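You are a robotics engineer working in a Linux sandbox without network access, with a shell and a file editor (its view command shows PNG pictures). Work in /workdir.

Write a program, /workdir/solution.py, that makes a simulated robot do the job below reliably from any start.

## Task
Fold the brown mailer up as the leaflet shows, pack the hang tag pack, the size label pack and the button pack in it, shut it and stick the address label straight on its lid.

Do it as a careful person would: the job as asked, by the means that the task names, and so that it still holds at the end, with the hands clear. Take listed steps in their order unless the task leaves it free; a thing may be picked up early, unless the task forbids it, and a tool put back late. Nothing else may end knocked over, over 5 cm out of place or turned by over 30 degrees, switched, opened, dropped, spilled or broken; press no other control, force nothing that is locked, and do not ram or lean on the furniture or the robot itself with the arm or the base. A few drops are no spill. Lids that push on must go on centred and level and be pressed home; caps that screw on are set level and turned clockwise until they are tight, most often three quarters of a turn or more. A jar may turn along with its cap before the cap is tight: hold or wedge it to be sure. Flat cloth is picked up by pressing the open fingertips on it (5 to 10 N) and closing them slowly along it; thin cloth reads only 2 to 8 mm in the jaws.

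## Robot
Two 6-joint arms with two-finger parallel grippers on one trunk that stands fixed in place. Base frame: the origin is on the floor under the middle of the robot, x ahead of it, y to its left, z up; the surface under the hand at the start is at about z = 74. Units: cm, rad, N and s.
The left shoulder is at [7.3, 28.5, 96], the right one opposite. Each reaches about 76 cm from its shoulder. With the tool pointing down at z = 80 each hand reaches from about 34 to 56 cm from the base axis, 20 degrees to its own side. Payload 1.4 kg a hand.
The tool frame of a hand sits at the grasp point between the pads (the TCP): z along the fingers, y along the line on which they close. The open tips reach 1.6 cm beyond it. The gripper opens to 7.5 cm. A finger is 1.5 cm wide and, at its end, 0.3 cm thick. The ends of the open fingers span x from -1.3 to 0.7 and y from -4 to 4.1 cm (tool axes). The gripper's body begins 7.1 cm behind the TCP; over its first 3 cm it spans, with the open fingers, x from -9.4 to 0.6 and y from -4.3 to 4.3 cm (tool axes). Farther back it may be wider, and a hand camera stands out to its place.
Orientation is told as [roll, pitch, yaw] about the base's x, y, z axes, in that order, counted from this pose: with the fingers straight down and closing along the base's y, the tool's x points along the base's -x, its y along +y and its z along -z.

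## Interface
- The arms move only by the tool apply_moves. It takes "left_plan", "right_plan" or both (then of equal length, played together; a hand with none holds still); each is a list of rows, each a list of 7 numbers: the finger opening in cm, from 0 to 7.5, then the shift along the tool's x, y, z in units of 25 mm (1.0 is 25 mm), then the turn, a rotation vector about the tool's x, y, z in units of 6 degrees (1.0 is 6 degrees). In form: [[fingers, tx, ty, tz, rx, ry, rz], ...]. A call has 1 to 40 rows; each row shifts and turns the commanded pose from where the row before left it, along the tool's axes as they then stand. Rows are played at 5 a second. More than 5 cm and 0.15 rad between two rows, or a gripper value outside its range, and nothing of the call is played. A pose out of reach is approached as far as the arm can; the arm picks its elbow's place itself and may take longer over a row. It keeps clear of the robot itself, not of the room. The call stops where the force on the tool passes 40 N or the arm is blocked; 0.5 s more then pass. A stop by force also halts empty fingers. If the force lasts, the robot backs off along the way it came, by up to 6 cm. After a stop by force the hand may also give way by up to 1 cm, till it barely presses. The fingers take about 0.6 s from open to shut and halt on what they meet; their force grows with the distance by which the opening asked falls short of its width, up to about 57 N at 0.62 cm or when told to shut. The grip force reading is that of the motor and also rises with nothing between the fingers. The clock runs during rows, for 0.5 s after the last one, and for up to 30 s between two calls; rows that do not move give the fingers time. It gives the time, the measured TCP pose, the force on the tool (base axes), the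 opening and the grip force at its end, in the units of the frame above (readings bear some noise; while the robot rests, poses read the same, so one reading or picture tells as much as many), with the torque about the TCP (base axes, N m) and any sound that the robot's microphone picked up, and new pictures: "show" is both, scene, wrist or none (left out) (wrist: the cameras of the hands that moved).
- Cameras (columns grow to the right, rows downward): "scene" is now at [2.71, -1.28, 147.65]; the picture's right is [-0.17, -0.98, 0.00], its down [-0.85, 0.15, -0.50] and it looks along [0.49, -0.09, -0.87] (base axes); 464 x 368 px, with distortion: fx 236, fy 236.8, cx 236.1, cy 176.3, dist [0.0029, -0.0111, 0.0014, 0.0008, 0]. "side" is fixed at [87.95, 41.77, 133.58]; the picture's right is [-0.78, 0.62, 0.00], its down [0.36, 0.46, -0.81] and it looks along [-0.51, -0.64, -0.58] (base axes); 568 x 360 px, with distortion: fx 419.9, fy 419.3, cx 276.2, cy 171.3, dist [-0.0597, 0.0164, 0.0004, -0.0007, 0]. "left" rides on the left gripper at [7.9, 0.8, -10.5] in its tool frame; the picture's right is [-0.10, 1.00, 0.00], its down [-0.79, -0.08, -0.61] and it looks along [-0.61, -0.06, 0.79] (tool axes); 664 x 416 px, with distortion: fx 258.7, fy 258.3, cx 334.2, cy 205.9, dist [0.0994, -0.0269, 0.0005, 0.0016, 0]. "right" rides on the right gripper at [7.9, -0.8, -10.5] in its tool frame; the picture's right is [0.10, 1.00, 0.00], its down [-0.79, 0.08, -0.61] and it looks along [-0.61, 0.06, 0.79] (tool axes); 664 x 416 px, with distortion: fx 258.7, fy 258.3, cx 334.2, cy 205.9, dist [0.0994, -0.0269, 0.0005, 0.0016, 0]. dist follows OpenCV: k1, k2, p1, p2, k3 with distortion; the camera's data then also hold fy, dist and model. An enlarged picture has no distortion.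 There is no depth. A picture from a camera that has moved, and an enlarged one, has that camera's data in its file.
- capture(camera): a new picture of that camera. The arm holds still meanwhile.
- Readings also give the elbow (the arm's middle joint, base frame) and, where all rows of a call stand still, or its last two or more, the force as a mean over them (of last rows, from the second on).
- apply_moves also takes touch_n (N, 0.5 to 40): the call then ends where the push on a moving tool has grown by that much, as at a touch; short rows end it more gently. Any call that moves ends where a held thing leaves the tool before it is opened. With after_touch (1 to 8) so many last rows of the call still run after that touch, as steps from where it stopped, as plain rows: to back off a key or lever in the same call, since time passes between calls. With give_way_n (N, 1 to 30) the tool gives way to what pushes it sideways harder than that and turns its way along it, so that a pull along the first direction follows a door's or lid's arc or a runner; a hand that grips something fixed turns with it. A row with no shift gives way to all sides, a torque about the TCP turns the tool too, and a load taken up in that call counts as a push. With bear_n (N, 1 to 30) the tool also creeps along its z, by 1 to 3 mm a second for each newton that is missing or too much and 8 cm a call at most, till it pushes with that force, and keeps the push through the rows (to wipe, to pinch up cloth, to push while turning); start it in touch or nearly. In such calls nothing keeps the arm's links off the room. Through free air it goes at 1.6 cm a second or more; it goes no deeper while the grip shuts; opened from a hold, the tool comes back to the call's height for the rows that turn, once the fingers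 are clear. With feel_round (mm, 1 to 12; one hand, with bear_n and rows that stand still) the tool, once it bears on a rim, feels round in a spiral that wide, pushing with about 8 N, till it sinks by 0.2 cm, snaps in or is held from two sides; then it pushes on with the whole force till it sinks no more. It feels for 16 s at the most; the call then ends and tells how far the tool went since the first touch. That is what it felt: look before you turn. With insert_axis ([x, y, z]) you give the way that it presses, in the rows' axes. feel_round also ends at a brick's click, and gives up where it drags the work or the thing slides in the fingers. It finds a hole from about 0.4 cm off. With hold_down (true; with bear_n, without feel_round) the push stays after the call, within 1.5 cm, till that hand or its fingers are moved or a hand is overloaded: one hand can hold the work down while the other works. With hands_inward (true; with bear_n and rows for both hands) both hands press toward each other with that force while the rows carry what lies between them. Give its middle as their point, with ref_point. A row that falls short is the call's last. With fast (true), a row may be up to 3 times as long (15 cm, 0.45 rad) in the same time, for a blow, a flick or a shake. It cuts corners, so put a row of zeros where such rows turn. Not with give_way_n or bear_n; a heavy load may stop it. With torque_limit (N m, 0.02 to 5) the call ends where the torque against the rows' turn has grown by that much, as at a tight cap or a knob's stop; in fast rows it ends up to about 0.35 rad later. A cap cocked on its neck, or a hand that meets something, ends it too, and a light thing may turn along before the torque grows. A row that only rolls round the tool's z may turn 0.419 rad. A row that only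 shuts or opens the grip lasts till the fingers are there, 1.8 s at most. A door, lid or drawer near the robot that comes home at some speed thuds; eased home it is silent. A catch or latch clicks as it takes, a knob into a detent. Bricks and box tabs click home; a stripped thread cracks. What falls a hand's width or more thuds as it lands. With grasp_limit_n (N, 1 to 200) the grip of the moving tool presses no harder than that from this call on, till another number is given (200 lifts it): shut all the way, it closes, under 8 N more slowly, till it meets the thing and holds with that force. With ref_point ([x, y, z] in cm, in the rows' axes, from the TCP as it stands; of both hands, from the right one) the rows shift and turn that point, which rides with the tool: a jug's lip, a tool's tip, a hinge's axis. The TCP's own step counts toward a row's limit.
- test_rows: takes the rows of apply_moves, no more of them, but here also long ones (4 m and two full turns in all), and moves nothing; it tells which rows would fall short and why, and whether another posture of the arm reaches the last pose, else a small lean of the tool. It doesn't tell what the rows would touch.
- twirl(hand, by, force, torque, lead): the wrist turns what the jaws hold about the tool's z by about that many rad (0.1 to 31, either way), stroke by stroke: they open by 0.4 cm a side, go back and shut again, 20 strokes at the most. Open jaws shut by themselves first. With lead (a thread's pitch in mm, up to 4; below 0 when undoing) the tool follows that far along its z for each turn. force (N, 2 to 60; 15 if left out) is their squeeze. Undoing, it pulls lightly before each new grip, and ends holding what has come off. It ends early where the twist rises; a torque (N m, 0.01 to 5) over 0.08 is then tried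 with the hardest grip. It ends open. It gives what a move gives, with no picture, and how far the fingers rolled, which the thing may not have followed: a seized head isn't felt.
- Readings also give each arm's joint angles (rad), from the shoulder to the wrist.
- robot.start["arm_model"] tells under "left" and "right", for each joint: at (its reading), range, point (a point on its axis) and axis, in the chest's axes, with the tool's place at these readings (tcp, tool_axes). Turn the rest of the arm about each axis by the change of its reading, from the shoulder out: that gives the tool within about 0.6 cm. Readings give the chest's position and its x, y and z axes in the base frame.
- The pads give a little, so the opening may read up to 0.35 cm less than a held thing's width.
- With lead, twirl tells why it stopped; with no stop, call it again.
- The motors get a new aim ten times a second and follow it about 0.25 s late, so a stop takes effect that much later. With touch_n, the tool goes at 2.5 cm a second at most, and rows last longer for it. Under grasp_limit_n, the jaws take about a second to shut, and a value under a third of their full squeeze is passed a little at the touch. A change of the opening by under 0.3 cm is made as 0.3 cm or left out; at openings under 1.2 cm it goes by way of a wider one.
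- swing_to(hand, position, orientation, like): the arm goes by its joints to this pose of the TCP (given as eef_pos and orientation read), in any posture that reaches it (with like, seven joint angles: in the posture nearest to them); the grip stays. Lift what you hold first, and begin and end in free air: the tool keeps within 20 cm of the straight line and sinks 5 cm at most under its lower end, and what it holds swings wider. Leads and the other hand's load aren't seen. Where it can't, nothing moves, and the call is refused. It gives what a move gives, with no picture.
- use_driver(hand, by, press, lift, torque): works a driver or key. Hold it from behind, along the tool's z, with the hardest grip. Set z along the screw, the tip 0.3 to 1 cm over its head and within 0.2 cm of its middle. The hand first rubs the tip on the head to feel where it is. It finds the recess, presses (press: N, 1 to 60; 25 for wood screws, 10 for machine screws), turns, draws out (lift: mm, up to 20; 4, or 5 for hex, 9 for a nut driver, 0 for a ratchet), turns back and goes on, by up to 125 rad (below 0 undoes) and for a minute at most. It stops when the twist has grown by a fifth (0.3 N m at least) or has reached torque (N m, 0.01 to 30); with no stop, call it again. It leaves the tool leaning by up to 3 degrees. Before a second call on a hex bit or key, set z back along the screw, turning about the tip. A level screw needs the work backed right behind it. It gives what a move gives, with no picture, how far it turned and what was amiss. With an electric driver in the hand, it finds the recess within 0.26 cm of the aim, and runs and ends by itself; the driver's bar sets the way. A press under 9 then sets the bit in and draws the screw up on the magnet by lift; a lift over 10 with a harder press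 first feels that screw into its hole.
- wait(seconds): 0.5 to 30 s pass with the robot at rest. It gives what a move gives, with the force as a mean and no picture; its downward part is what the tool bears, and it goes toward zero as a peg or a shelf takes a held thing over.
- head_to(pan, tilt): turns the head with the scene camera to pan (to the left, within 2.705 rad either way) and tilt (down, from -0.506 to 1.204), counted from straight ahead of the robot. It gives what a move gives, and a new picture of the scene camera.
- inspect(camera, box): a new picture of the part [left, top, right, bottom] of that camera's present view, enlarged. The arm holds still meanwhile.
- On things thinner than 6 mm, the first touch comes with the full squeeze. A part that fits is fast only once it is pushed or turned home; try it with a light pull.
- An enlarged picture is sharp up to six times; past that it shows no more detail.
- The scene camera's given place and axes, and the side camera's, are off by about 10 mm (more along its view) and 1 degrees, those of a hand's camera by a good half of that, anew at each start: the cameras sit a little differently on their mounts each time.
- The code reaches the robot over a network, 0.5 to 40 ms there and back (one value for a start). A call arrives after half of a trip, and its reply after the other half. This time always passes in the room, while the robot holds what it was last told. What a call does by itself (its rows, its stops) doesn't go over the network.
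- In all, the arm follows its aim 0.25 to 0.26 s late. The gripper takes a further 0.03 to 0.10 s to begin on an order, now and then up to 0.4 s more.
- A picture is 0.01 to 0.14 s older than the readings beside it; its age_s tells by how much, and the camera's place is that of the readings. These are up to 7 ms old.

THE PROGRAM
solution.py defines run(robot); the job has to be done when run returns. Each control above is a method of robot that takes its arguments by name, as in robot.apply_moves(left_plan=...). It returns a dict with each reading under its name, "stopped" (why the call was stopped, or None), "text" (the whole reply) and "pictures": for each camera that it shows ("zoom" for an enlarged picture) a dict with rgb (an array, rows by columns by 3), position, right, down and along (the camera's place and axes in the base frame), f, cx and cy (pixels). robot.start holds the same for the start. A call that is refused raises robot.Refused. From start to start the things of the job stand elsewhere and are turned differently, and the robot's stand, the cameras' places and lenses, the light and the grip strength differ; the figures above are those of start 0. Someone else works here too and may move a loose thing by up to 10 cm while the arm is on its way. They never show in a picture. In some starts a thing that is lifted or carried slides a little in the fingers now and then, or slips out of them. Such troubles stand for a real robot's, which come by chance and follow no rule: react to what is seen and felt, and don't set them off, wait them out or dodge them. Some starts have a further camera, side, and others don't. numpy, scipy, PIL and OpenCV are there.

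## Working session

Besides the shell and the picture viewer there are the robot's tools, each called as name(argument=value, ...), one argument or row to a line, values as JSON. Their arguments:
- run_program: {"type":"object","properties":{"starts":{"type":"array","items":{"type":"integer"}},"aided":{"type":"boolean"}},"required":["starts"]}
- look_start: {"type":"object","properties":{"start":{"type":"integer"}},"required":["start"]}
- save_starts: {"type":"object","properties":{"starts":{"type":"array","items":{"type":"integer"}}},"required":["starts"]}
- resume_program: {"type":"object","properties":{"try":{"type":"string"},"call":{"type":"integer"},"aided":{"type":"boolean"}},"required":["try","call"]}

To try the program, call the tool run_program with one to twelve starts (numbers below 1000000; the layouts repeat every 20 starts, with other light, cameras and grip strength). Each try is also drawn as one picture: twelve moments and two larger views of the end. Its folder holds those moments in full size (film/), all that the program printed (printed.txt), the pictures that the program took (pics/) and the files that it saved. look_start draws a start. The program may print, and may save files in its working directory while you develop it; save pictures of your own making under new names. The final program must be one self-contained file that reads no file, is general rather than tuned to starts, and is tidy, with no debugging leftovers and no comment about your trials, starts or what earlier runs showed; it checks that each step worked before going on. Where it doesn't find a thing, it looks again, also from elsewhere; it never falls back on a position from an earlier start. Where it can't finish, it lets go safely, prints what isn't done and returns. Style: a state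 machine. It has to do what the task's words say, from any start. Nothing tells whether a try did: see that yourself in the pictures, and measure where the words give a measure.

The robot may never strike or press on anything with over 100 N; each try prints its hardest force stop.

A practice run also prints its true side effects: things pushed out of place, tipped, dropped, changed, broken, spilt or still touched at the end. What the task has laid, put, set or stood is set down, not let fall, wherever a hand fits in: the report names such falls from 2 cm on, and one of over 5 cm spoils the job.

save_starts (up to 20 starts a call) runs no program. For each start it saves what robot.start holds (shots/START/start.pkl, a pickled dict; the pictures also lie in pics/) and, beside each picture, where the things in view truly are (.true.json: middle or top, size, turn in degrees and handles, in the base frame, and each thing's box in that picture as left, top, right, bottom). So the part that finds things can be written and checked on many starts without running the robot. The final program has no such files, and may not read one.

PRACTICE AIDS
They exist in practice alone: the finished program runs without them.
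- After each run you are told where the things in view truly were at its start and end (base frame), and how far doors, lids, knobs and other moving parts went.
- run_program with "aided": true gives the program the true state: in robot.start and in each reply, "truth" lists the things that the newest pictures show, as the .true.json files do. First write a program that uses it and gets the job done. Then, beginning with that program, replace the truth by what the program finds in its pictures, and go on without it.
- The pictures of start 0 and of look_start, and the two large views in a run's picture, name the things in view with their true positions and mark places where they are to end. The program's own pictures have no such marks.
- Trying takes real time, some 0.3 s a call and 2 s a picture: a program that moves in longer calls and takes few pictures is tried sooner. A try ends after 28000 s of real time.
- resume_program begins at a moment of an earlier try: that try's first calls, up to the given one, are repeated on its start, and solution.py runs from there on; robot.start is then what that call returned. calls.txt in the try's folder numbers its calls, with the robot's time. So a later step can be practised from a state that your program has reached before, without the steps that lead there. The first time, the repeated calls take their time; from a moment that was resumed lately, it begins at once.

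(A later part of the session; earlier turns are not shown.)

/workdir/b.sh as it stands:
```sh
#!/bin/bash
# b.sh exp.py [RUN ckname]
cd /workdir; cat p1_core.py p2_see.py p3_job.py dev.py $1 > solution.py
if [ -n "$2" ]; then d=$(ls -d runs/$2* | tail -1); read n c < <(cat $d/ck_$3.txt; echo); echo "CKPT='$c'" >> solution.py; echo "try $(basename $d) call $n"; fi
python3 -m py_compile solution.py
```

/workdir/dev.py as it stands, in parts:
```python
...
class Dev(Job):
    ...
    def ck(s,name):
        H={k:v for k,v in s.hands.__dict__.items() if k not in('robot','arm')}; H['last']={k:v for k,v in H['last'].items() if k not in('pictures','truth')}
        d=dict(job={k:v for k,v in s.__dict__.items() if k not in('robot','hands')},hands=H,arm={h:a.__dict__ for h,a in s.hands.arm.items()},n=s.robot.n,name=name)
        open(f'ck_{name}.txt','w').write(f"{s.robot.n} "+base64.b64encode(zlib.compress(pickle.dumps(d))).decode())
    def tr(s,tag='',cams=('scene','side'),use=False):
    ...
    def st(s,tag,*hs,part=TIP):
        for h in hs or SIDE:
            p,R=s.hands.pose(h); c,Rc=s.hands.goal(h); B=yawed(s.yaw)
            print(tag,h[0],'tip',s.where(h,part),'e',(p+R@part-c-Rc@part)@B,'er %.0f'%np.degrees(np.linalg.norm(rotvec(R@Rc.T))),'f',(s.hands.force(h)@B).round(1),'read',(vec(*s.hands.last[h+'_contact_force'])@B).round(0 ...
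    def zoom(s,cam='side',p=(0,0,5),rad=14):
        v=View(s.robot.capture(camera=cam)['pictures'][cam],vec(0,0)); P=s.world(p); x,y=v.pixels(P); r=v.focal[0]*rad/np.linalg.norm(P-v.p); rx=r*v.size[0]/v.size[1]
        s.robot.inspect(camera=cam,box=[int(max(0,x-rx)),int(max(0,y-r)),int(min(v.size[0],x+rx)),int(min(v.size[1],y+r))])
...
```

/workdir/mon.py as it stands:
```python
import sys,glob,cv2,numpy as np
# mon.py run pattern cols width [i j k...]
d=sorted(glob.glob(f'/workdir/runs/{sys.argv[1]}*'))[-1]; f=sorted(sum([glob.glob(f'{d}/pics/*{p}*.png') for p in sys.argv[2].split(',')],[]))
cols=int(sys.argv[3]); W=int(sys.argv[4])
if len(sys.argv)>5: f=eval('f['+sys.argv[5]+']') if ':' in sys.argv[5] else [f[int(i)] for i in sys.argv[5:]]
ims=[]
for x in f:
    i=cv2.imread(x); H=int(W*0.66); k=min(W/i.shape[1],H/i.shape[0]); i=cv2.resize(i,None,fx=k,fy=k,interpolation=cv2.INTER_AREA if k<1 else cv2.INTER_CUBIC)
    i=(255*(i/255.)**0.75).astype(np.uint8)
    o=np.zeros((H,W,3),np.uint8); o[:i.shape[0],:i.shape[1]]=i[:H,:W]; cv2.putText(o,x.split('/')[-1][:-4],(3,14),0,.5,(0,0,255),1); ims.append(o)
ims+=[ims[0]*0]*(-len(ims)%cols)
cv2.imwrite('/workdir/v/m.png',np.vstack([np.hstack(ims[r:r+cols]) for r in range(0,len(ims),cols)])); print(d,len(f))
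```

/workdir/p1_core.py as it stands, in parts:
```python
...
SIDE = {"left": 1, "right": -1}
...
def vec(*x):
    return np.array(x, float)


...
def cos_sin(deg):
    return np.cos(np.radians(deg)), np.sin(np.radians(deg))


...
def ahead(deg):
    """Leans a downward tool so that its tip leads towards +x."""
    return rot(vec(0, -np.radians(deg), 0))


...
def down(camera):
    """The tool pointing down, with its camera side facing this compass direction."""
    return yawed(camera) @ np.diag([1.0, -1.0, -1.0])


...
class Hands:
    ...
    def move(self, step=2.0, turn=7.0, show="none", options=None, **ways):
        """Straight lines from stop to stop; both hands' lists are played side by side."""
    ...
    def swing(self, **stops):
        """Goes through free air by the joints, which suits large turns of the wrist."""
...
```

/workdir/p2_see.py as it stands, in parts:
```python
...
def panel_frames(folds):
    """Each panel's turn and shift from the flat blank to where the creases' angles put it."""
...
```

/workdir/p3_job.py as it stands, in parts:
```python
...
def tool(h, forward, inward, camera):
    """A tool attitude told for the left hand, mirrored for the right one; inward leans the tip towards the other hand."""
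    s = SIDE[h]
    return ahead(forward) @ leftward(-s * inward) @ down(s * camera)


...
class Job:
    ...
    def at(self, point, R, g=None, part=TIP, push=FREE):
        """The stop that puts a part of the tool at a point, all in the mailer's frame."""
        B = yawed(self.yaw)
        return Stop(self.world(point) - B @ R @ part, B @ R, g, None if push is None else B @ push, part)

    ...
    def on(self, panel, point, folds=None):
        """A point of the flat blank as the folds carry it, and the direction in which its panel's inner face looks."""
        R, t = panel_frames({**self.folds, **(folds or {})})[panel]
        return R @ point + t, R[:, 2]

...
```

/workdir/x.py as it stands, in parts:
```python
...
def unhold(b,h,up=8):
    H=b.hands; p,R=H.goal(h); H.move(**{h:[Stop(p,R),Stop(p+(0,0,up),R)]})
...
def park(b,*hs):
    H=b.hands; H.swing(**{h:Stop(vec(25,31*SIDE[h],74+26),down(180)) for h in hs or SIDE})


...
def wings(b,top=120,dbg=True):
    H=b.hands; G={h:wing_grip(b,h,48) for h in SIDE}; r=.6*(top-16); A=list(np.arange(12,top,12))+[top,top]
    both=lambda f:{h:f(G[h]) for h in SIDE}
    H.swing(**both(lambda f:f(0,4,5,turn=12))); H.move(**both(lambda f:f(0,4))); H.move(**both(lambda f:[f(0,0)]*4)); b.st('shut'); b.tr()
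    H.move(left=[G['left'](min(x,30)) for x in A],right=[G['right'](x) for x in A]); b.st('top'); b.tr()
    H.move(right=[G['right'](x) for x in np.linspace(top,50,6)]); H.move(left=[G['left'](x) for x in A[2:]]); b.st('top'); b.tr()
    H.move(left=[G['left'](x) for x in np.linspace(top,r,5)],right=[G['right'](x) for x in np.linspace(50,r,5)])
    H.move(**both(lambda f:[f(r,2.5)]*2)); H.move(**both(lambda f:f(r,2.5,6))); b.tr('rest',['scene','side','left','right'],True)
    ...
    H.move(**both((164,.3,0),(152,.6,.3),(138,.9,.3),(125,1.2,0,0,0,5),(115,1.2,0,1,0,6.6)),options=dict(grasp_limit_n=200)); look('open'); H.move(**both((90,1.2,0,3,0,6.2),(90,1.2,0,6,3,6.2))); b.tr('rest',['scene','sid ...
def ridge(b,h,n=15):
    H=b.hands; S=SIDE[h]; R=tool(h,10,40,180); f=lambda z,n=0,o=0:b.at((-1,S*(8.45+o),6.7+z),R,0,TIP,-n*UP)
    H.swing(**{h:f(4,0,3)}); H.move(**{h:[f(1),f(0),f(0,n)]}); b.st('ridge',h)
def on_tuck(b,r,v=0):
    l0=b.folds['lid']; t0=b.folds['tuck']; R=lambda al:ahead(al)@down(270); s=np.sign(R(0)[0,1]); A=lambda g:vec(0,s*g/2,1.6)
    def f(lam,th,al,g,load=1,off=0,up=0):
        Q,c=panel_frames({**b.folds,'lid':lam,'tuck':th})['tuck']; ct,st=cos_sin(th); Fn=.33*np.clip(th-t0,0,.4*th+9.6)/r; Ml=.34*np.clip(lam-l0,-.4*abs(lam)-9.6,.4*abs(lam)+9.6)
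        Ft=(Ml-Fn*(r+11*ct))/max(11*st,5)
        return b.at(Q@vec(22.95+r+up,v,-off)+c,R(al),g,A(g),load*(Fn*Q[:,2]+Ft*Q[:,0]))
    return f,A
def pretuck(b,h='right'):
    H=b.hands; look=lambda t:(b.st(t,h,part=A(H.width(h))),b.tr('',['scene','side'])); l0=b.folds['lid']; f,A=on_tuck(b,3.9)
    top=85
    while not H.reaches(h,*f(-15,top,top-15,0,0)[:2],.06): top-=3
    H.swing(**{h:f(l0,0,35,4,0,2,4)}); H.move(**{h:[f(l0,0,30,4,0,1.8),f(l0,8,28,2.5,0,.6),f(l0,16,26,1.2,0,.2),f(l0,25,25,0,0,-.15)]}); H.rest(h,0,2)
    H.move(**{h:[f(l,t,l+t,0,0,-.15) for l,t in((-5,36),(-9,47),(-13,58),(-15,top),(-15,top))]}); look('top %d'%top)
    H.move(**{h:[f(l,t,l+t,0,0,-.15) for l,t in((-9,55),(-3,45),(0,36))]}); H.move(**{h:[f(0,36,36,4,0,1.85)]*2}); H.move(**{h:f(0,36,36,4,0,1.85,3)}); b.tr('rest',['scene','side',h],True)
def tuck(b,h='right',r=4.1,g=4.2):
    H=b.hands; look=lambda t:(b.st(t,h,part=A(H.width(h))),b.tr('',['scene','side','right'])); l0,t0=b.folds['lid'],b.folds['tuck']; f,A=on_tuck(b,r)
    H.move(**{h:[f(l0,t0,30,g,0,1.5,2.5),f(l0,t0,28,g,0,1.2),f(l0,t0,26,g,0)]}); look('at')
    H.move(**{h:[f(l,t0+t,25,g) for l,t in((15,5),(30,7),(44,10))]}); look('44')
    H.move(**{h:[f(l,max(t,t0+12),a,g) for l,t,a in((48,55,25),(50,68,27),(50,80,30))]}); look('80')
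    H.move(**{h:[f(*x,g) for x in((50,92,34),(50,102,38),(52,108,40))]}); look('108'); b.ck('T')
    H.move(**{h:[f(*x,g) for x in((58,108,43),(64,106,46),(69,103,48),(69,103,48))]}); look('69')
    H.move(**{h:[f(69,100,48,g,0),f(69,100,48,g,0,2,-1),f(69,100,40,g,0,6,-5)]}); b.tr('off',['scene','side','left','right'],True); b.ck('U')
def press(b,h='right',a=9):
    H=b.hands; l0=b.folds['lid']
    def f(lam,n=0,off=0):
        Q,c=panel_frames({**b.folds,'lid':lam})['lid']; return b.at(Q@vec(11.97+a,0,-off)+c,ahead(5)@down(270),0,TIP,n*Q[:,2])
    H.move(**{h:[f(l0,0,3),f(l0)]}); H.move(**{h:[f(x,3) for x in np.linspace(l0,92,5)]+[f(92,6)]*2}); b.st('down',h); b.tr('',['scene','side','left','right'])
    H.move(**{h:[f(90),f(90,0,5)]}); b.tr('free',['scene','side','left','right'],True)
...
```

resume_program(
  try="082_start9",
  call=734,
  aided=true,
)

```text
start 9: the program ran to its end; ended at 904 s after 38 calls; force stops 0; side effects: parcel left side is still touched; parcel left roll is still touched; picture: runs/084_start9/film.png
truly, at the start (base frame, cm): brown mailer middle [39.2, 0.7, 74.1], turned -84.0 degrees; hang tag pack middle [48.7, -31.8, 74.8], turned 155.0 degrees; brown mailer inside top [39.6, 0.7, 74.3], turned -84.0 degrees; size label pack middle [55.3, -17.5, 74.8], turned -117.0 degrees; button pack middle [30.2, -20.9, 74.8], turned -93.0 degrees; address label middle [50.1, 25.4, 81.5], turned -56.0 degrees; brown mailer left front ear middle [29.4, 10.7, 74.1], turned to -0.0 degrees (shut 90.0, open 0.0); brown mailer left outer wall middle [37.9, 12.6, 74.1], turned to -0.0 degrees (shut 90.0, open 0.0); brown mailer left wall top middle [37.5, 16.1, 74.1], turned to 0.0 degrees (shut 90.0, open 0.0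); brown mailer right inner wall middle [41.2, -18.1, 74.1], turned to 0.0 degrees (shut 90.0, open 0.0); brown mailer front wall middle [30.4, -0.2, 74.1], turned to 0.0 degrees (shut 90.0, open 0.0); brown mailer left inner wall middle [37.1, 19.5, 74.1], turned to 0.0 degrees (shut 90.0, open 0.0); brown mailer right front ear middle [31.7, -11.2, 74.1], turned to -0.0 degrees (shut 90.0, open 0.0); brown mailer right wall top middle [40.8, -14.7, 74.1], turned to 0.0 degrees (shut 90.0, open 0.0); brown mailer right outer wall middle [40.4, -11.2, 74.1], turned to -0.0 degrees (shut 90.0, open 0.0); brown mailer left back ear middle [46.6, 12.5, 74.1], turned to 0.0 degrees (shut 90.0, open 0.0)
truly, at the end (base frame, cm): brown mailer middle [41.7, -4.7, 74.1], turned -84.0 degrees; hang tag pack middle [41.9, -4.2, 75.1], turned -83.0 degrees; brown mailer inside top [42.1, -4.7, 74.3], turned -84.0 degrees; size label pack middle [42.1, -4.4, 76.8], turned -84.0 degrees; button pack middle [42.0, -4.3, 78.5], turned -83.0 degrees; address label middle [50.1, 25.4, 81.5], turned -56.0 degrees; brown mailer left wall top middle [40.7, 3.7, 80.5], turned to 79.1 degrees (shut 90.0, open 0.0); brown mailer left outer wall middle [40.7, 4.1, 77.3], turned to 89.7 degrees (shut 90.0, open 0.0); brown mailer left inner wall middle [40.8, 3.4, 77.5], turned to 100.2 degrees (shut 90.0, open 0.0); brown mailer left lid wing middle [42.5, 3.1, 85.0], turned to 90.2 degrees (shut 90.0, open 0.0); brown mailer front wall middle [36.0, -5.4, 77.3], turned to 89.5 degrees (shut 90.0, open 0.0); brown mailer lid middle [45.5, -4.3, 85.7], turned to 17.1 degrees (shut 90.0, open 0.0); brown mailer back wall middle [47.3, -4.1, 77.3], turned to 90.9 degrees (shut 90.0, open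 0.0); brown mailer tuck flap middle [41.1, -4.8, 91.5], turned to 58.8 degrees (shut 90.0, open 0.0); brown mailer right wall top middle [42.6, -13.2, 80.5], turned to 85.9 degrees (shut 90.0, open 0.0); brown mailer right lid wing middle [44.1, -12.1, 85.0], turned to 91.4 degrees (shut 90.0, open 0.0)
truly, parts that move: brown mailer left front ear turns from 90 (shut) to 0 (open) degrees: -0 at the start, -0 to 89.5 on the way, 89.5 at the end; brown mailer left outer wall turns from 90 (shut) to 0 (open) degrees: -0 at the start, -0 to 89.9 on the way, 89.7 at the end; brown mailer left wall top turns from 90 (shut) to 0 (open) degrees: 0 at the start, 0 to 79.1 on the way, 79.1 at the end; brown mailer right inner wall turns from 90 (shut) to 0 (open) degrees: 0 at the start, 0 to 93.4 on the way, 93.4 at the end; brown mailer front wall turns from 90 (shut) to 0 (open) degrees: 0 at the start, 0 to 89.5 on the way, 89.5 at the end; brown mailer left inner wall turns from 90 (shut) to 0 (open) degrees: 0 at the start, 0 to 100.2 on the way, 100.2 at the end; brown mailer right front ear turns from 90 (shut) to 0 (open) degrees: -0 at the start, -0 to -0 on the way, -0 at the end; brown mailer right wall top turns from 90 (shut) to 0 (open) degrees: 0 at the start, 0 to 86.1 on the way, 85.9 at the end
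top 85 r tip [ 4.79  0.24 18.79] e [0.04 0.24 0.31] er 1 f [ 0.8 -0.3  0.3] read [ 1.  1. -0.] g 0.22
>>  ([41.7, -4.7, 74.2], 6.0, 0) F=90 B=87 lo=90 lt=79 li=100 rt=86 lid=-7 tk=80 lw=90 rw=92
>> rest ([41.7, -4.7, 74.1], 6.0, 0) F=90 B=90 lfe=90 lo=90 lt=79 li=100 rt=86 lid=1 tk=33 lw=90 rw=92
at r tip [ 3.38 -0.15 21.05] e [ 0.17 -0.15  0.12] er 1 f [-0.4  0.2  0. ] read [3. 3. 1.] g 4.32
>>  ([41.7, -4.7, 74.1], 6.0, 0) F=90 B=90 lfe=90 lo=90 lt=79 li=100 lid=1 tk=33 lw=90 rw=92
44 r tip [-5.58  0.09 15.06] e [0.49 0.09 0.36] er 1 f [-1.   0.1 -1.1] read [ 1. -0.  2.] g 4.32
>>  ([41.7, -4.7, 74.1], 6.0, 0) F=90 B=91 lfe=90 lo=90 lt=79 li=100 rt=86 lid=35 tk=57 lw=90 rw=92
80 r tip [-5.24 -0.02 11.7 ] e [ 0.74 -0.02  0.74] er 2 f [ 1.8  0.3 -3.1] read [-1. -1.  3.] g 4.32
>>  ([41.7, -4.7, 74.1], 6.0, 0) F=90 B=91 lo=90 lt=79 li=100 rt=86 lid=40 tk=89 lw=90 rw=92
108 r tip [-3.79  0.19 10.27] e [0.74 0.19 0.87] er 2 f [ 2.1 -0.1 -3. ] read [-1. -1.  4.] g 4.32
>>  ([41.7, -4.7, 74.1], 6.0, 0) F=90 lo=90 lt=79 li=100 rt=86 ri=93 lid=39 tk=115 lw=90 rw=92
69 r tip [-4.39  0.22  6.95] e [0.9  0.22 0.61] er 2 f [0.  0.1 0.5] read [1. 1. 1.] g 4.32
>>  ([41.7, -4.7, 74.1], 6.0, 0) F=90 lo=90 lt=79 li=100 ro=90 rt=86 ri=93 lid=17 lw=90 rw=92
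>> off ([41.7, -4.7, 74.1], 6.0, 0) F=90 B=91 lo=90 lt=79 li=100 rt=86 lid=17 tk=59 lw=90 rw=91
```

```bash
cd /workdir
python3 - <<'E'
s=open('xl.py').read()
i=s.index('def tuck(b'); j=s.index('def press(b')
s=s[:i]+'''def tuck(b,h='right',r=4.0,g=5.3,kl=.8):
    H=b.hands; R=lambda al:ahead(al)@down(270); s=np.sign(R(0)[0,1]); A=lambda g:vec(0,s*g/2,1.6); Bp=vec(0,-s*g/2,1.6); l0,t0=b.folds['lid'],b.folds['tuck']; H.clicks=0
    look=lambda t,part=Bp:(b.st(t,h,part=part),b.tr('',['scene','side','right']))
    Ml=lambda lam:kl*np.clip(lam-l0,0,.4*lam+9.6)
    def f(lam,th,al=None,load=1,off=0,up=0):
        P=panel_frames({**b.folds,'back':90,'lid':lam,'tuck':th}); Q,c=P['tuck']; L,e=P['lid']; B=Q@vec(22.95+r+up,0,-off)+c; Fn=.33*np.clip(th-t0,0,.4*th+9.6)/r; F=Fn*Q[:,2]
        if al is None:
            x,_,z=L.T@(B-e); a=x-np.sqrt(g*g-z*z); d=L@vec(a,0,0)+e-B; al=np.degrees(np.arctan2(d[2],d[0])); F=F+max(0,Ml(lam)-Fn*(r+11*cos_sin(th)[0]))/(a-11.97)*L[:,2]
        return b.at(B,R(al),g,Bp,load*F)
    H.move(**{h:[f(l0,t0,30,0,2,2.5),f(l0,t0,28,0,1.5),f(l0,t0,24,0,.2)]}); look('at')
    H.move(**{h:[f(max(l,l0),max(t,t0+d),a) for l,t,d,a in((14,45,8,20),(30,55,14,14),(40,65,18,8))]}); look('65')
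    H.move(**{h:[f(*x) for x in((43,80),(47,92),(52,104))]}); look('104'); b.ck('T')
    H.move(**{h:[f(*x) for x in((56,109),(60,109))]}); look('60')
    H.move(**{h:[f(*x) for x in((65,107),(69,105),(69,105))]}); look('69')
    def on_lid(lam,g,n=1,off=0,a=7,al=30):
        L,e=panel_frames({**b.folds,'back':90,'lid':lam})['lid']; return b.at(L@vec(11.97+a,0,-off)+e,R(al),g,A(g),n*Ml(lam)/a*L[:,2])
    H.move(**{h:[on_lid(70,6),on_lid(71,6.8),on_lid(72,7.5)]}); look('72',A(7.5))
    for lam,n in((80,1.3),(88,1.6),(92,2.5)): H.move(**{h:[on_lid(lam,7.5,n)]*2}); look(str(lam),A(7.5))
    H.move(**{h:[on_lid(90,7.5,0),on_lid(88,7.5,0,3),on_lid(88,7.5,0,8)]}); b.tr('off',['scene','side','left','right'],True); b.ck('U')
'''+s[j:]
open('xl.py','w').write(s)
E
cat > x1.py <<'E'
def run(robot):
    b=Dev(robot); H=b.hands
    tuck(b); unhold(b,'left'); park(b); b.tr('',use=True); b.ck('S'); b.zoom('side'); b.zoom('scene')
E
cat xl.py x1.py > x.py; ./b.sh x.py 084 Q
```

```text
try 084_start9 call 747
```

resume_program(
  try="084_start9",
  call=747,
  aided=true,
)

```text
start 9: the program ran to its end; ended at 918 s after 51 calls; force stops 0; side effects: none; picture: runs/085_start9/film.png
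truly, at the start (base frame, cm): brown mailer middle [39.2, 0.7, 74.1], turned -84.0 degrees; hang tag pack middle [48.7, -31.8, 74.8], turned 155.0 degrees; brown mailer inside top [39.6, 0.7, 74.3], turned -84.0 degrees; size label pack middle [55.3, -17.5, 74.8], turned -117.0 degrees; button pack middle [30.2, -20.9, 74.8], turned -93.0 degrees; address label middle [50.1, 25.4, 81.5], turned -56.0 degrees; brown mailer left front ear middle [29.4, 10.7, 74.1], turned to -0.0 degrees (shut 90.0, open 0.0); brown mailer left outer wall middle [37.9, 12.6, 74.1], turned to -0.0 degrees (shut 90.0, open 0.0); brown mailer left wall top middle [37.5, 16.1, 74.1], turned to 0.0 degrees (shut 90.0, open 0.0); brown mailer right inner wall middle [41.2, -18.1, 74.1], turned to 0.0 degrees (shut 90.0, open 0.0); brown mailer front wall middle [30.4, -0.2, 74.1], turned to 0.0 degrees (shut 90.0, open 0.0); brown mailer left inner wall middle [37.1, 19.5, 74.1], turned to 0.0 degrees (shut 90.0, open 0.0); brown mailer right front ear middle [31.7, -11.2, 74.1], turned to -0.0 degrees (shut 90.0, open 0.0); brown mailer right wall top middle [40.8, -14.7, 74.1], turned to 0.0 degrees (shut 90.0, open 0.0); brown mailer right outer wall middle [40.4, -11.2, 74.1], turned to -0.0 degrees (shut 90.0, open 0.0); brown mailer left back ear middle [46.6, 12.5, 74.1], turned to 0.0 degrees (shut 90.0, open 0.0)
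truly, at the end (base frame, cm): brown mailer middle [44.2, -4.5, 74.1], turned -82.0 degrees; hang tag pack middle [44.3, -3.9, 75.1], turned -82.0 degrees; brown mailer inside top [44.6, -4.5, 74.3], turned -82.0 degrees; size label pack middle [44.5, -4.2, 76.8], turned -82.0 degrees; button pack middle [44.4, -4.0, 78.5], turned -82.0 degrees; address label middle [50.1, 25.4, 81.5], turned -56.0 degrees; brown mailer tuck flap middle [38.2, -5.4, 87.2], turned to 30.9 degrees (shut 90.0, open 0.0); yellow t-shirt middle [36.0, 52.3, 76.6], its own corners (two of the hem, then the upper outer ends) [[41.6, 56.8, 76.0], [41.3, 53.6, 74.5], [35.7, 55.1, 74.5], [41.4, 41.9, 74.5]], the middle of its top edge [32.6, 50.7, 74.8], 23% lying open; brown mailer right lid wing middle [45.0, -12.1, 81.8], turned to 91.4 degrees (shut 90.0, open 0.0); brown mailer right wall top middle [45.3, -13.0, 80.5], turned to 85.0 degrees (shut 90.0, open 0.0); brown mailer right outer wall middle [45.4, -13.3, 77.3], turned to 89.6 degrees (shut 90.0, open 0.0); brown mailer right inner wall middle [45.3, -12.6, 77.4], turned to 94.3 degrees (shut 90.0, open 0.0); label feeder middle [53.6, 27.8, 77.7], turned -56.0 degrees; brown mailer left lid wing middle [42.9, 3.1, 81.8], turned to 90.2 degrees (shut 90.0, open 0.0); brown mailer left wall top middle [43.0, 3.9, 80.5], turned to 78.4 degrees (shut 90.0, open 0.0); brown mailer left front ear middle [39.9, 3.5, 77.1], turned to 89.5 degrees (shut 90.0, open 0.0)
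truly, parts that move: brown mailer left front ear turns from 90 (shut) to 0 (open) degrees: -0 at the start, -0 to 89.5 on the way, 89.5 at the end; brown mailer left outer wall turns from 90 (shut) to 0 (open) degrees: -0 at the start, -0 to 89.9 on the way, 89.7 at the end; brown mailer left wall top turns from 90 (shut) to 0 (open) degrees: 0 at the start, 0 to 79.1 on the way, 78.4 at the end; brown mailer right inner wall turns from 90 (shut) to 0 (open) degrees: 0 at the start, 0 to 94.3 on the way, 94.3 at the end; brown mailer front wall turns from 90 (shut) to 0 (open) degrees: 0 at the start, 0 to 91.1 on the way, 91 at the end; brown mailer left inner wall turns from 90 (shut) to 0 (open) degrees: 0 at the start, 0 to 100.7 on the way, 100.7 at the end; brown mailer right front ear turns from 90 (shut) to 0 (open) degrees: -0 at the start, -0 to -0 on the way, -0 at the end; brown mailer right wall top turns from 90 (shut) to 0 (open) degrees: 0 at the start, 0 to 86.1 on the way, 85 at the end
at r tip [ 3.48  0.06 21.15] e [0.   0.06 0.21] er 1 f [-0.1 -0.  -0.6] read [1. 0. 1.] g 5.31
>>  ([41.7, -4.7, 74.1], 6.0, 0) F=90 B=90 lfe=90 lo=90 lt=79 li=100 lid=1 tk=33 lw=90 rw=92
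65 r tip [-5.04 -0.05 14.13] e [ 0.25 -0.05  0.16] er 1 f [ 0.5  0.1 -2.9] read [-4. -3.  2.] g 5.31
>>  ([41.7, -4.7, 74.1], 6.0, 0) F=90 B=91 lfe=90 lo=90 lt=79 li=100 rt=86 ri=94 lid=38 tk=64 lw=90 rw=92
104 r tip [-5.75 -0.11  9.36] e [-1.01 -0.11 -0.26] er 2 f [ 4.6  0.1 -4.1] read [-2. -1.  3.] g 5.34
>>  ([41.7, -4.7, 74.1], 6.0, 0) F=90 B=90 lo=90 lt=79 li=100 rt=86 ri=94 lid=61 tk=80 lw=90 rw=92
60 r tip [-4.88  0.04  7.24] e [-0.13  0.04 -0.8 ] er 1 f [ 1.8  0.  -1. ] read [2. 3. 0.] g 5.31
>>  ([43.9, -4.3, 74.1], 7.0, 0) F=90 lo=90 lt=79 li=100 ro=90 rt=85 ri=94 lid=77 tk=53 lw=90 rw=91
69 r tip [-4.6   0.01  6.05] e [ 0.55  0.01 -0.38] er 0 f [ 0.4  0.1 -0.2] read [1. 1. 0.] g 5.31
>>  ([44.3, -4.3, 74.1], 8.0, 0) F=90 lo=90 lt=79 li=100 ro=90 rt=85 ri=94 lid=82 tk=52 lw=90 rw=91
72 r tip [-1.67 -0.26  7.43] e [-0.73 -0.26 -1.32] er 3 f [-1.7  0.1 -0.9] read [3. 0. 1.] g 7.49
>>  ([43.9, -4.4, 74.1], 8.0, 0) F=90 lo=90 lt=79 li=101 ro=90 rt=85 ri=94 lid=85 tk=41 lw=90 rw=91
80 r tip [-1.93 -0.27  6.95] e [-0.73 -0.27 -0.87] er 2 f [-0.9 -0.1 -4.8] read [-1. -1.  6.] g 7.49
>>  ([44.0, -4.4, 74.1], 8.0, 0) F=90 lo=90 lt=79 li=101 ro=90 rt=85 ri=94 lid=87 tk=35 lw=90 rw=91
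88 r tip [-1.87 -0.32  6.86] e [-0.55 -0.32  0.01] er 1 f [  1.7   0.1 -11.2] read [-3. -1. 10.] g 7.49
>>  ([44.0, -4.4, 74.1], 8.0, 0) F=90 lo=90 lt=79 li=101 ro=90 rt=85 ri=94 lid=87 tk=28 lw=90 rw=91
92 r tip [-1.69 -0.43  6.71] e [-0.36 -0.43  0.35] er 1 f [  1.6   0.5 -17.8] read [-6. -1. 19.] g 7.49
>>  ([44.0, -4.4, 74.1], 8.0, 0) F=91 lo=90 lt=78 li=101 ro=90 rt=85 ri=94 lid=89 tk=15 lw=90 rw=91
>> off ([44.1, -4.3, 74.1], 8.0, 0) F=91 B=90 lo=90 lt=78 li=101 ro=90 rt=85 ri=94 lid=54 tk=31 lw=90 rw=91
>>  ([44.2, -4.5, 74.1], 8.0, 0) F=91 lo=90 lt=78 ro=90 rt=85 ri=94 lid=53 tk=31 lw=90 rw=91
```

```bash
cd /workdir; ls runs/085*/pics | tail -34 | tr '\n' ' '; python3 mon.py 085 side,right 4 480 -23:-15; grep -n "left_eef\|left" runs/085*/calls.txt | tail -3 | cut -c1-300
```

```text
853_right.json 853_right.png 855_scene.json 855_scene.png 856_side.json 856_side.png 857_right.json 857_right.png 859_scene.json 859_scene.png 860_side.json 860_side.png 861_right.json 861_right.png 863_scene.json 863_scene.png 864_side.json 864_side.png 865_left.json 865_left.png 866_right.json 866_right.png 871_scene.json 871_scene.png 872_side.json 872_side.png 873_side.json 873_side.png 874_zoom.json 874_zoom.png 875_scene.json 875_scene.png 876_zoom.json 876_zoom.png /workdir/runs/085_start9 8
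```

View /workdir/v/m.png

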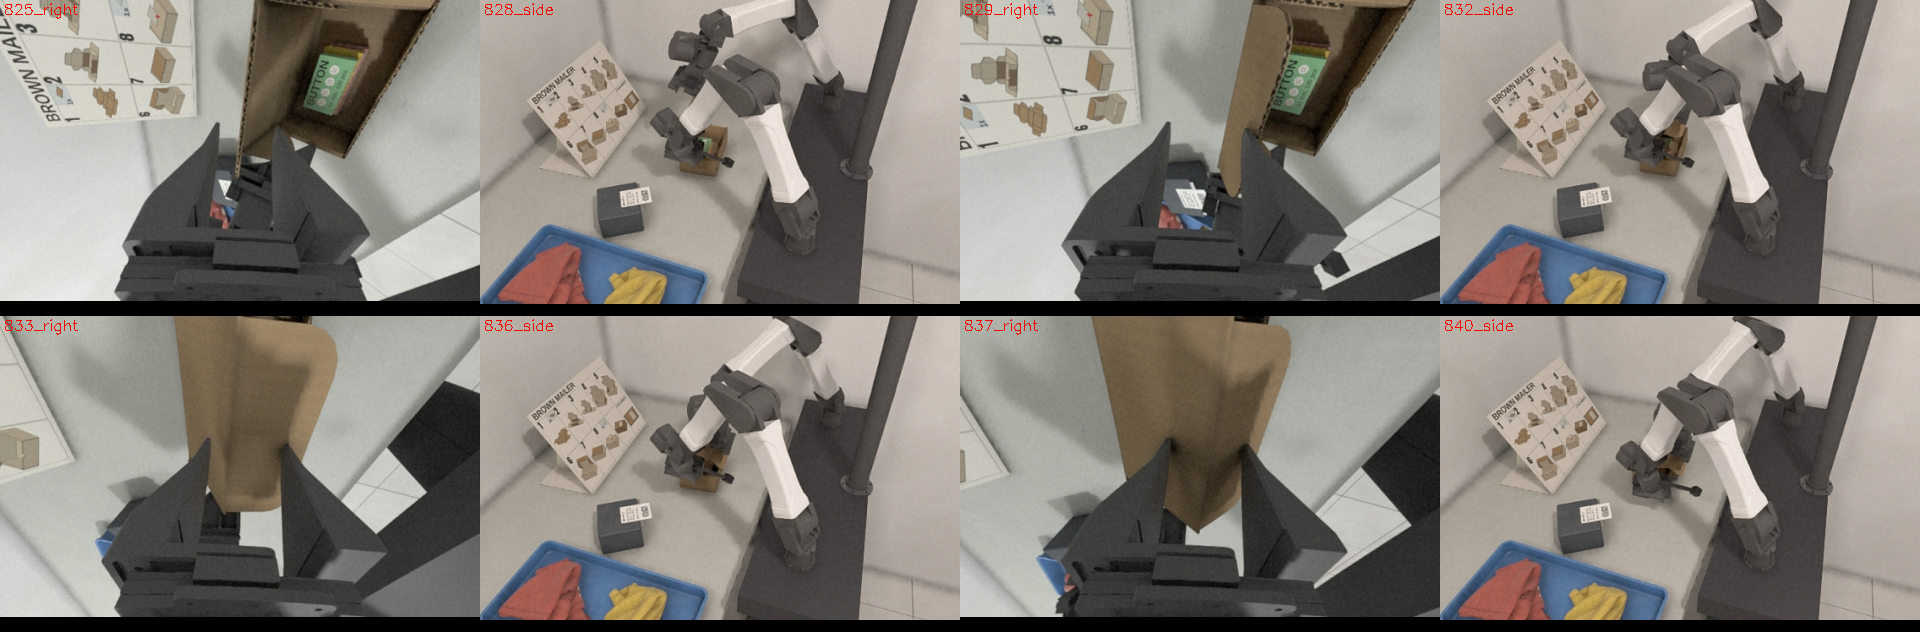

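```bash
cd /workdir
python3 - <<'E'
s=open('xl.py').read()
i=s.index('def ridge(b'); j=s.index('def on_tuck(b')
s=s[:i]+'''def ridge(b,h,n=16):
    H=b.hands; S=SIDE[h]; R=tool(h,8,55,180); P=vec(0,np.sign(R[2,1])*.65,1.6); f=lambda z,o=0,n=0:b.at((-1,S*(8.25+o),6.65+z),R,1.3,P,n*vec(0,-S*.12,-1))
    H.swing(**{h:f(4,4)}); H.move(**{h:[f(.5,2),f(.4,-.2),f(0,-.2,3),f(0,0,n)]}); b.st('ridge',h,part=P)
'''+s[j:]
i=s.index('def tuck(b'); j=s.index('def press(b')
s=s[:i]+'''def tuck(b,h='right',r=3.8,g=7.5,kl=.65,v=1.5):
    H=b.hands; R=lambda al:ahead(al)@down(270); s=np.sign(R(0)[0,1]); A=vec(0,s*g/2,1.6); Bp=vec(0,-s*g/2,1.6); l0,t0=b.folds['lid'],b.folds['tuck']; H.clicks=0
    look=lambda t,part=Bp:(b.st(t,h,part=part),b.tr('',['scene','side','right']))
    Ml=lambda lam:kl*np.clip(lam-l0,0,.4*lam+9.6)
    def f(lam,th,al,load=1,off=0,up=0):
        Q,c=panel_frames({**b.folds,'back':90,'lid':lam,'tuck':th})['tuck']; ct,st=cos_sin(th); Fn=.33*np.clip(th-t0,0,.4*th+9.6)/r; Ft=(Ml(lam)-Fn*(r+11*ct))/max(11*st,5)
        return b.at(Q@vec(22.95+r+up,v,-off)+c,R(al),g,Bp,load*(Fn*Q[:,2]+Ft*Q[:,0]))
    H.move(**{h:[f(l0,t0,30,0,2,2.5),f(l0,t0,28,0,1.5),f(l0,t0,24,0,.2)]}); look('at')
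    H.move(**{h:[f(max(l,l0),max(t,t0+d),a) for l,t,d,a in((14,45,8,20),(28,55,14,14),(36,65,18,8))]}); look('65')
    H.move(**{h:[f(*x) for x in((40,80,10),(42,94,16),(45,106,22))]}); look('106'); b.ck('T')
    H.move(**{h:[f(*x) for x in((52,112,26),(58,112,30))]}); look('58')
    H.move(**{h:[f(*x) for x in((64,111,33),(69,109,35),(69,109,35))]}); look('69')
    def on_lid(lam,n=1,off=0,a=6,al=15):
        L,e=panel_frames({**b.folds,'back':90,'lid':lam})['lid']; return b.at(L@vec(11.97+a,v,-off)+e,R(al),g,A,n*Ml(lam)/a*L[:,2])
    H.move(**{h:[f(69,109,15),on_lid(72,a=4.6),on_lid(73,a=5.6,al=25)]}); look('72',A)
    for lam,n in((80,1.3),(88,1.6),(92,2.5)): H.move(**{h:[on_lid(lam,n,a=5.6,al=25)]*2}); look(str(lam),A)
    H.move(**{h:[on_lid(90,0,a=5.6,al=25),on_lid(88,0,3,a=5.6,al=25),on_lid(88,0,8,a=5.6,al=25)]}); b.tr('off',['scene','side','left','right'],True); b.ck('U')
'''+s[j:]
open('xl.py','w').write(s)
E
cat > x1.py <<'E'
def run(robot):
    b=Dev(robot); H=b.hands
    unhold(b,'left',3); ridge(b,'left'); b.tr('',['scene','side','left'],True); b.ck('Q')
    tuck(b); b.st('','left'); unhold(b,'left'); park(b); b.tr('',use=True); b.ck('S'); b.zoom('side'); b.zoom('scene')
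E
cat xl.py x1.py > x.py; ./b.sh x.py 084 Q
```

```text
try 084_start9 call 747
```

resume_program(
  try="084_start9",
  call=747,
  aided=true,
)

```text
start 9: the program ran to its end; ended at 925 s after 58 calls; force stops 0; side effects: none; picture: runs/086_start9/film.png
truly, at the start (base frame, cm): brown mailer middle [39.2, 0.7, 74.1], turned -84.0 degrees; hang tag pack middle [48.7, -31.8, 74.8], turned 155.0 degrees; brown mailer inside top [39.6, 0.7, 74.3], turned -84.0 degrees; size label pack middle [55.3, -17.5, 74.8], turned -117.0 degrees; button pack middle [30.2, -20.9, 74.8], turned -93.0 degrees; address label middle [50.1, 25.4, 81.5], turned -56.0 degrees; brown mailer left front ear middle [29.4, 10.7, 74.1], turned to -0.0 degrees (shut 90.0, open 0.0); brown mailer left outer wall middle [37.9, 12.6, 74.1], turned to -0.0 degrees (shut 90.0, open 0.0); brown mailer left wall top middle [37.5, 16.1, 74.1], turned to 0.0 degrees (shut 90.0, open 0.0); brown mailer right inner wall middle [41.2, -18.1, 74.1], turned to 0.0 degrees (shut 90.0, open 0.0); brown mailer front wall middle [30.4, -0.2, 74.1], turned to 0.0 degrees (shut 90.0, open 0.0); brown mailer left inner wall middle [37.1, 19.5, 74.1], turned to 0.0 degrees (shut 90.0, open 0.0); brown mailer right front ear middle [31.7, -11.2, 74.1], turned to -0.0 degrees (shut 90.0, open 0.0); brown mailer right wall top middle [40.8, -14.7, 74.1], turned to 0.0 degrees (shut 90.0, open 0.0); brown mailer right outer wall middle [40.4, -11.2, 74.1], turned to -0.0 degrees (shut 90.0, open 0.0); brown mailer left back ear middle [46.6, 12.5, 74.1], turned to 0.0 degrees (shut 90.0, open 0.0)
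truly, at the end (base frame, cm): brown mailer middle [40.2, -5.3, 74.1], turned -91.0 degrees; hang tag pack middle [40.5, -4.7, 75.1], turned -91.0 degrees; brown mailer inside top [40.6, -5.3, 74.3], turned -91.0 degrees; size label pack middle [40.6, -5.0, 76.8], turned -92.0 degrees; button pack middle [40.6, -4.9, 78.5], turned -91.0 degrees; address label middle [50.1, 25.4, 81.5], turned -56.0 degrees; brown mailer right lid wing middle [41.1, -12.9, 84.4], turned to 91.4 degrees (shut 90.0, open 0.0); brown mailer right wall top middle [40.0, -13.8, 80.5], turned to 85.3 degrees (shut 90.0, open 0.0); brown mailer tuck flap middle [38.2, -5.2, 90.8], turned to 55.7 degrees (shut 90.0, open 0.0); brown mailer right outer wall middle [40.0, -14.1, 77.3], turned to 89.6 degrees (shut 90.0, open 0.0); brown mailer right inner wall middle [40.0, -13.4, 77.4], turned to 94.0 degrees (shut 90.0, open 0.0); yellow t-shirt middle [36.0, 52.3, 76.6], its own corners (two of the hem, then the upper outer ends) [[41.6, 56.8, 76.0], [41.3, 53.6, 74.5], [35.7, 55.1, 74.5], [41.4, 41.9, 74.5]], the middle of its top edge [32.6, 50.7, 74.8], 23% lying open; brown mailer left lid wing middle [41.5, 2.4, 84.4], turned to 90.2 degrees (shut 90.0, open 0.0); brown mailer lid middle [43.4, -5.3, 85.4], turned to 24.6 degrees (shut 90.0, open 0.0); brown mailer left wall top middle [40.4, 3.2, 80.5], turned to 79.0 degrees (shut 90.0, open 0.0); brown mailer front wall middle [34.5, -5.1, 77.3], turned to 89.5 degrees (shut 90.0, open 0.0)
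truly, parts that move: brown mailer left front ear turns from 90 (shut) to 0 (open) degrees: -0 at the start, -0 to 90 on the way, 90 at the end; brown mailer left outer wall turns from 90 (shut) to 0 (open) degrees: -0 at the start, -0 to 90.4 on the way, 89.7 at the end; brown mailer left wall top turns from 90 (shut) to 0 (open) degrees: 0 at the start, 0 to 79.1 on the way, 79 at the end; brown mailer right inner wall turns from 90 (shut) to 0 (open) degrees: 0 at the start, 0 to 94 on the way, 94 at the end; brown mailer front wall turns from 90 (shut) to 0 (open) degrees: 0 at the start, 0 to 89.5 on the way, 89.5 at the end; brown mailer left inner wall turns from 90 (shut) to 0 (open) degrees: 0 at the start, 0 to 100.2 on the way, 100.2 at the end; brown mailer right front ear turns from 90 (shut) to 0 (open) degrees: -0 at the start, -0 to -0 on the way, -0 at the end; brown mailer right wall top turns from 90 (shut) to 0 (open) degrees: 0 at the start, 0 to 85.9 on the way, 85.3 at the end
ridge l tip [-1.26  8.29  6.29] e [-0.26  0.04 -0.36] er 1 f [ -0.   -0.7 -15.2] read [ 1.  1. 16.] g 1.41
>>  ([41.7, -4.8, 74.1], 6.0, 0) F=90 B=90 lfe=90 lo=90 lt=79 li=100 lid=1 tk=33 lw=90 rw=91
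at r tip [ 3.56  1.36 20.95] e [-0.03 -0.14  0.18] er 0 f [-0.3 -0.  -0.4] read [-4. -3. -3.] g 7.49
>>  ([41.7, -4.8, 74.1], 6.0, 0) F=90 B=90 lfe=90 lo=90 lt=79 li=100 ri=93 lid=2 tk=35 lw=90 rw=91
65 r tip [-3.99  1.2  14.92] e [ 0.56 -0.3   0.16] er 1 f [ 0.7  0.5 -2.6] read [1. 1. 3.] g 7.49
>>  ([41.7, -4.8, 74.1], 6.0, 0) F=90 B=91 lo=90 lt=79 li=100 rt=86 lid=33 tk=66 lw=90 rw=91
106 r tip [-4.06  1.16 10.7 ] e [ 0.   -0.34 -0.26] er 1 f [ 3.9  0.7 -2.4] read [-1.  1.  3.] g 7.49
>>  ([41.7, -4.8, 74.1], 6.0, 0) F=90 B=91 lo=90 lt=79 li=100 rt=86 ri=94 lid=46 tk=105 lw=90 rw=91
58 r tip [-3.01  1.48  8.59] e [ 1.44 -0.02  0.04] er 2 f [0.3 0.3 0.3] read [2. 1. 0.] g 7.49
>>  ([41.7, -4.8, 74.1], 6.0, 0) F=90 B=91 lo=90 lt=79 li=100 rt=86 ri=94 lid=25 tk=58 lw=90 rw=91
69 r tip [-2.86  1.67  7.66] e [2.   0.16 1.07] er 4 f [ 0.6  0.4 -1.3] read [1. 0. 1.] g 7.49
>>  ([41.7, -4.8, 74.1], 6.0, 0) F=90 B=91 lo=90 lt=79 li=100 rt=86 ri=94 lid=30 tk=62 lw=90 rw=91
72 r tip [2.05 1.63 8.9 ] e [1.69 0.13 0.66] er 4 f [-7.4 -0.  -1.3] read [5. 1. 2.] g 7.49
>>  ([40.7, -5.1, 74.1], 1.0, 0) F=90 B=91 lo=90 lt=79 li=100 rt=86 ri=94 lid=46 tk=61 lw=90 rw=91
80 r tip [1.98 1.65 8.8 ] e [1.8  0.15 1.23] er 4 f [-6.1  0.3 -5.5] read [ 3. -2.  6.] g 7.49
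>>  ([40.7, -5.1, 74.1], 1.0, 0) F=90 B=91 lo=90 lt=79 li=100 rt=86 ri=94 lid=46 tk=61 lw=90 rw=91
88 r tip [2.03 1.66 8.73] e [1.95 0.16 1.94] er 4 f [ -3.7   0.4 -10.3] read [ 1. -3. 11.] g 7.49
>>  ([40.7, -5.1, 74.1], 1.0, 0) F=90 B=91 lo=90 lt=79 li=100 rt=86 ri=94 lid=47 tk=62 lw=90 rw=91
92 r tip [2.01 1.63 8.49] e [1.95 0.13 2.09] er 5 f [ -4.2   0.7 -16. ] read [-1. -3. 16.] g 7.52
>>  ([40.7, -5.1, 74.1], 1.0, 0) F=90 B=91 lo=90 lt=79 li=100 rt=86 ri=94 lid=47 tk=64 lw=90 rw=91
>> off ([40.2, -5.3, 74.1], -1.0, 0) F=90 B=91 lo=90 lt=79 li=100 rt=85 ri=94 lid=26 tk=56 lw=90 rw=91
 l tip [-1.06  8.97  5.79] e [-0.59 -0.08 -0.34] er 1 f [  0.4  -0.5 -15.5] read [ 1.  1. 14.] g 1.41
>>  ([40.2, -5.3, 74.1], -1.0, 0) F=90 lt=79 ro=90 rt=85 ri=94 lid=25 tk=56 lw=90 rw=91
```

```bash
cd /workdir
python3 - <<'E'
s=open('xl.py').read()
i=s.index('def tuck(b'); j=s.index('def press(b')
s=s[:i]+'''def tuck(b,h='right',r=3.7,g=5.4,kl=.65,v=1.5):
    H=b.hands; R=lambda al:ahead(al)@down(270); s=np.sign(R(0)[0,1]); A=vec(0,s*g/2,1.6); Bp=vec(0,-s*g/2,1.6); l0,t0=b.folds['lid'],b.folds['tuck']; H.clicks=0
    look=lambda t,part=Bp:(b.st(t,h,part=part),b.tr('',['scene','side','right']))
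    Ml=lambda lam:kl*np.clip(lam-l0,0,.4*lam+9.6); lid=lambda lam:panel_frames({**b.folds,'back':90,'lid':lam})['lid']
    def f(lam,th,clear=0,al=None,load=1,off=0,up=0):
        Q,c=panel_frames({**b.folds,'back':90,'lid':lam,'tuck':th})['tuck']; ct,st=cos_sin(th); Fn=.33*np.clip(th-t0,0,.4*th+9.6)/r; rest=Ml(lam)-Fn*(r+11*ct)
        L,e=lid(lam); B=Q@vec(22.95+r+up,v,-off)+c; x,_,z=L.T@(B-e); a=x-np.sqrt(g*g-(z+clear)**2); d=L@vec(a,v,-clear)+e-B
        if al is None: al=np.degrees(np.arctan2(d[2],d[0]))
        f.a=a-11.97; return b.at(B,R(al),g,Bp,load*(Fn*Q[:,2]+(rest/max(11*st,5)*Q[:,0] if clear else rest/f.a*L[:,2])))
    H.move(**{h:[f(l0,t0,1,30,0,2,2.5),f(l0,t0,1,28,0,1.5),f(l0,t0,1,24,0,.2)]}); look('at')
    H.move(**{h:[f(max(l,l0),max(t,t0+d),1,a) for l,t,d,a in((14,45,8,20),(28,55,14,16),(36,65,18,14))]}); look('65')
    H.move(**{h:[f(*x) for x in((40,80,1.2),(42,92,1),(43,102,.7))]}); look('102'); b.ck('T')
    H.move(**{h:[f(*x) for x in((45,107),(45,107))]}); look('107')
    H.move(**{h:[f(*x) for x in((52,112),(58,112))]}); look('58')
    H.move(**{h:[f(*x) for x in((64,111),(69,109),(69,109))]}); look('69'); a=f.a; print('a',a)
    def on_lid(lam,n=1,off=0,al=-4):
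        L,e=lid(lam); return b.at(L@vec(11.97+a,v,-off)+e,R(al),g,A,n*Ml(lam)/a*L[:,2])
    H.move(**{h:[on_lid(71,al=20),on_lid(73,al=8),on_lid(75)]}); look('75',A)
    for lam,n in((82,1.5),(89,1.8),(92,2.7)): H.move(**{h:[on_lid(lam,n)]*2}); look(str(lam),A)
    H.move(**{h:[on_lid(90,0),on_lid(88,0,3),on_lid(88,0,8)]}); b.tr('off',['scene','side','left','right'],True); b.ck('U')
'''+s[j:]
open('xl.py','w').write(s)
E
cat > x1.py <<'E'
def run(robot):
    b=Dev(robot); H=b.hands
    tuck(b); b.st('','left'); unhold(b,'left'); park(b); b.tr('',use=True); b.ck('S'); b.zoom('side'); b.zoom('scene')
E
cat xl.py x1.py > x.py; ./b.sh x.py 086 Q
```

```text
try 086_start9 call 754
```

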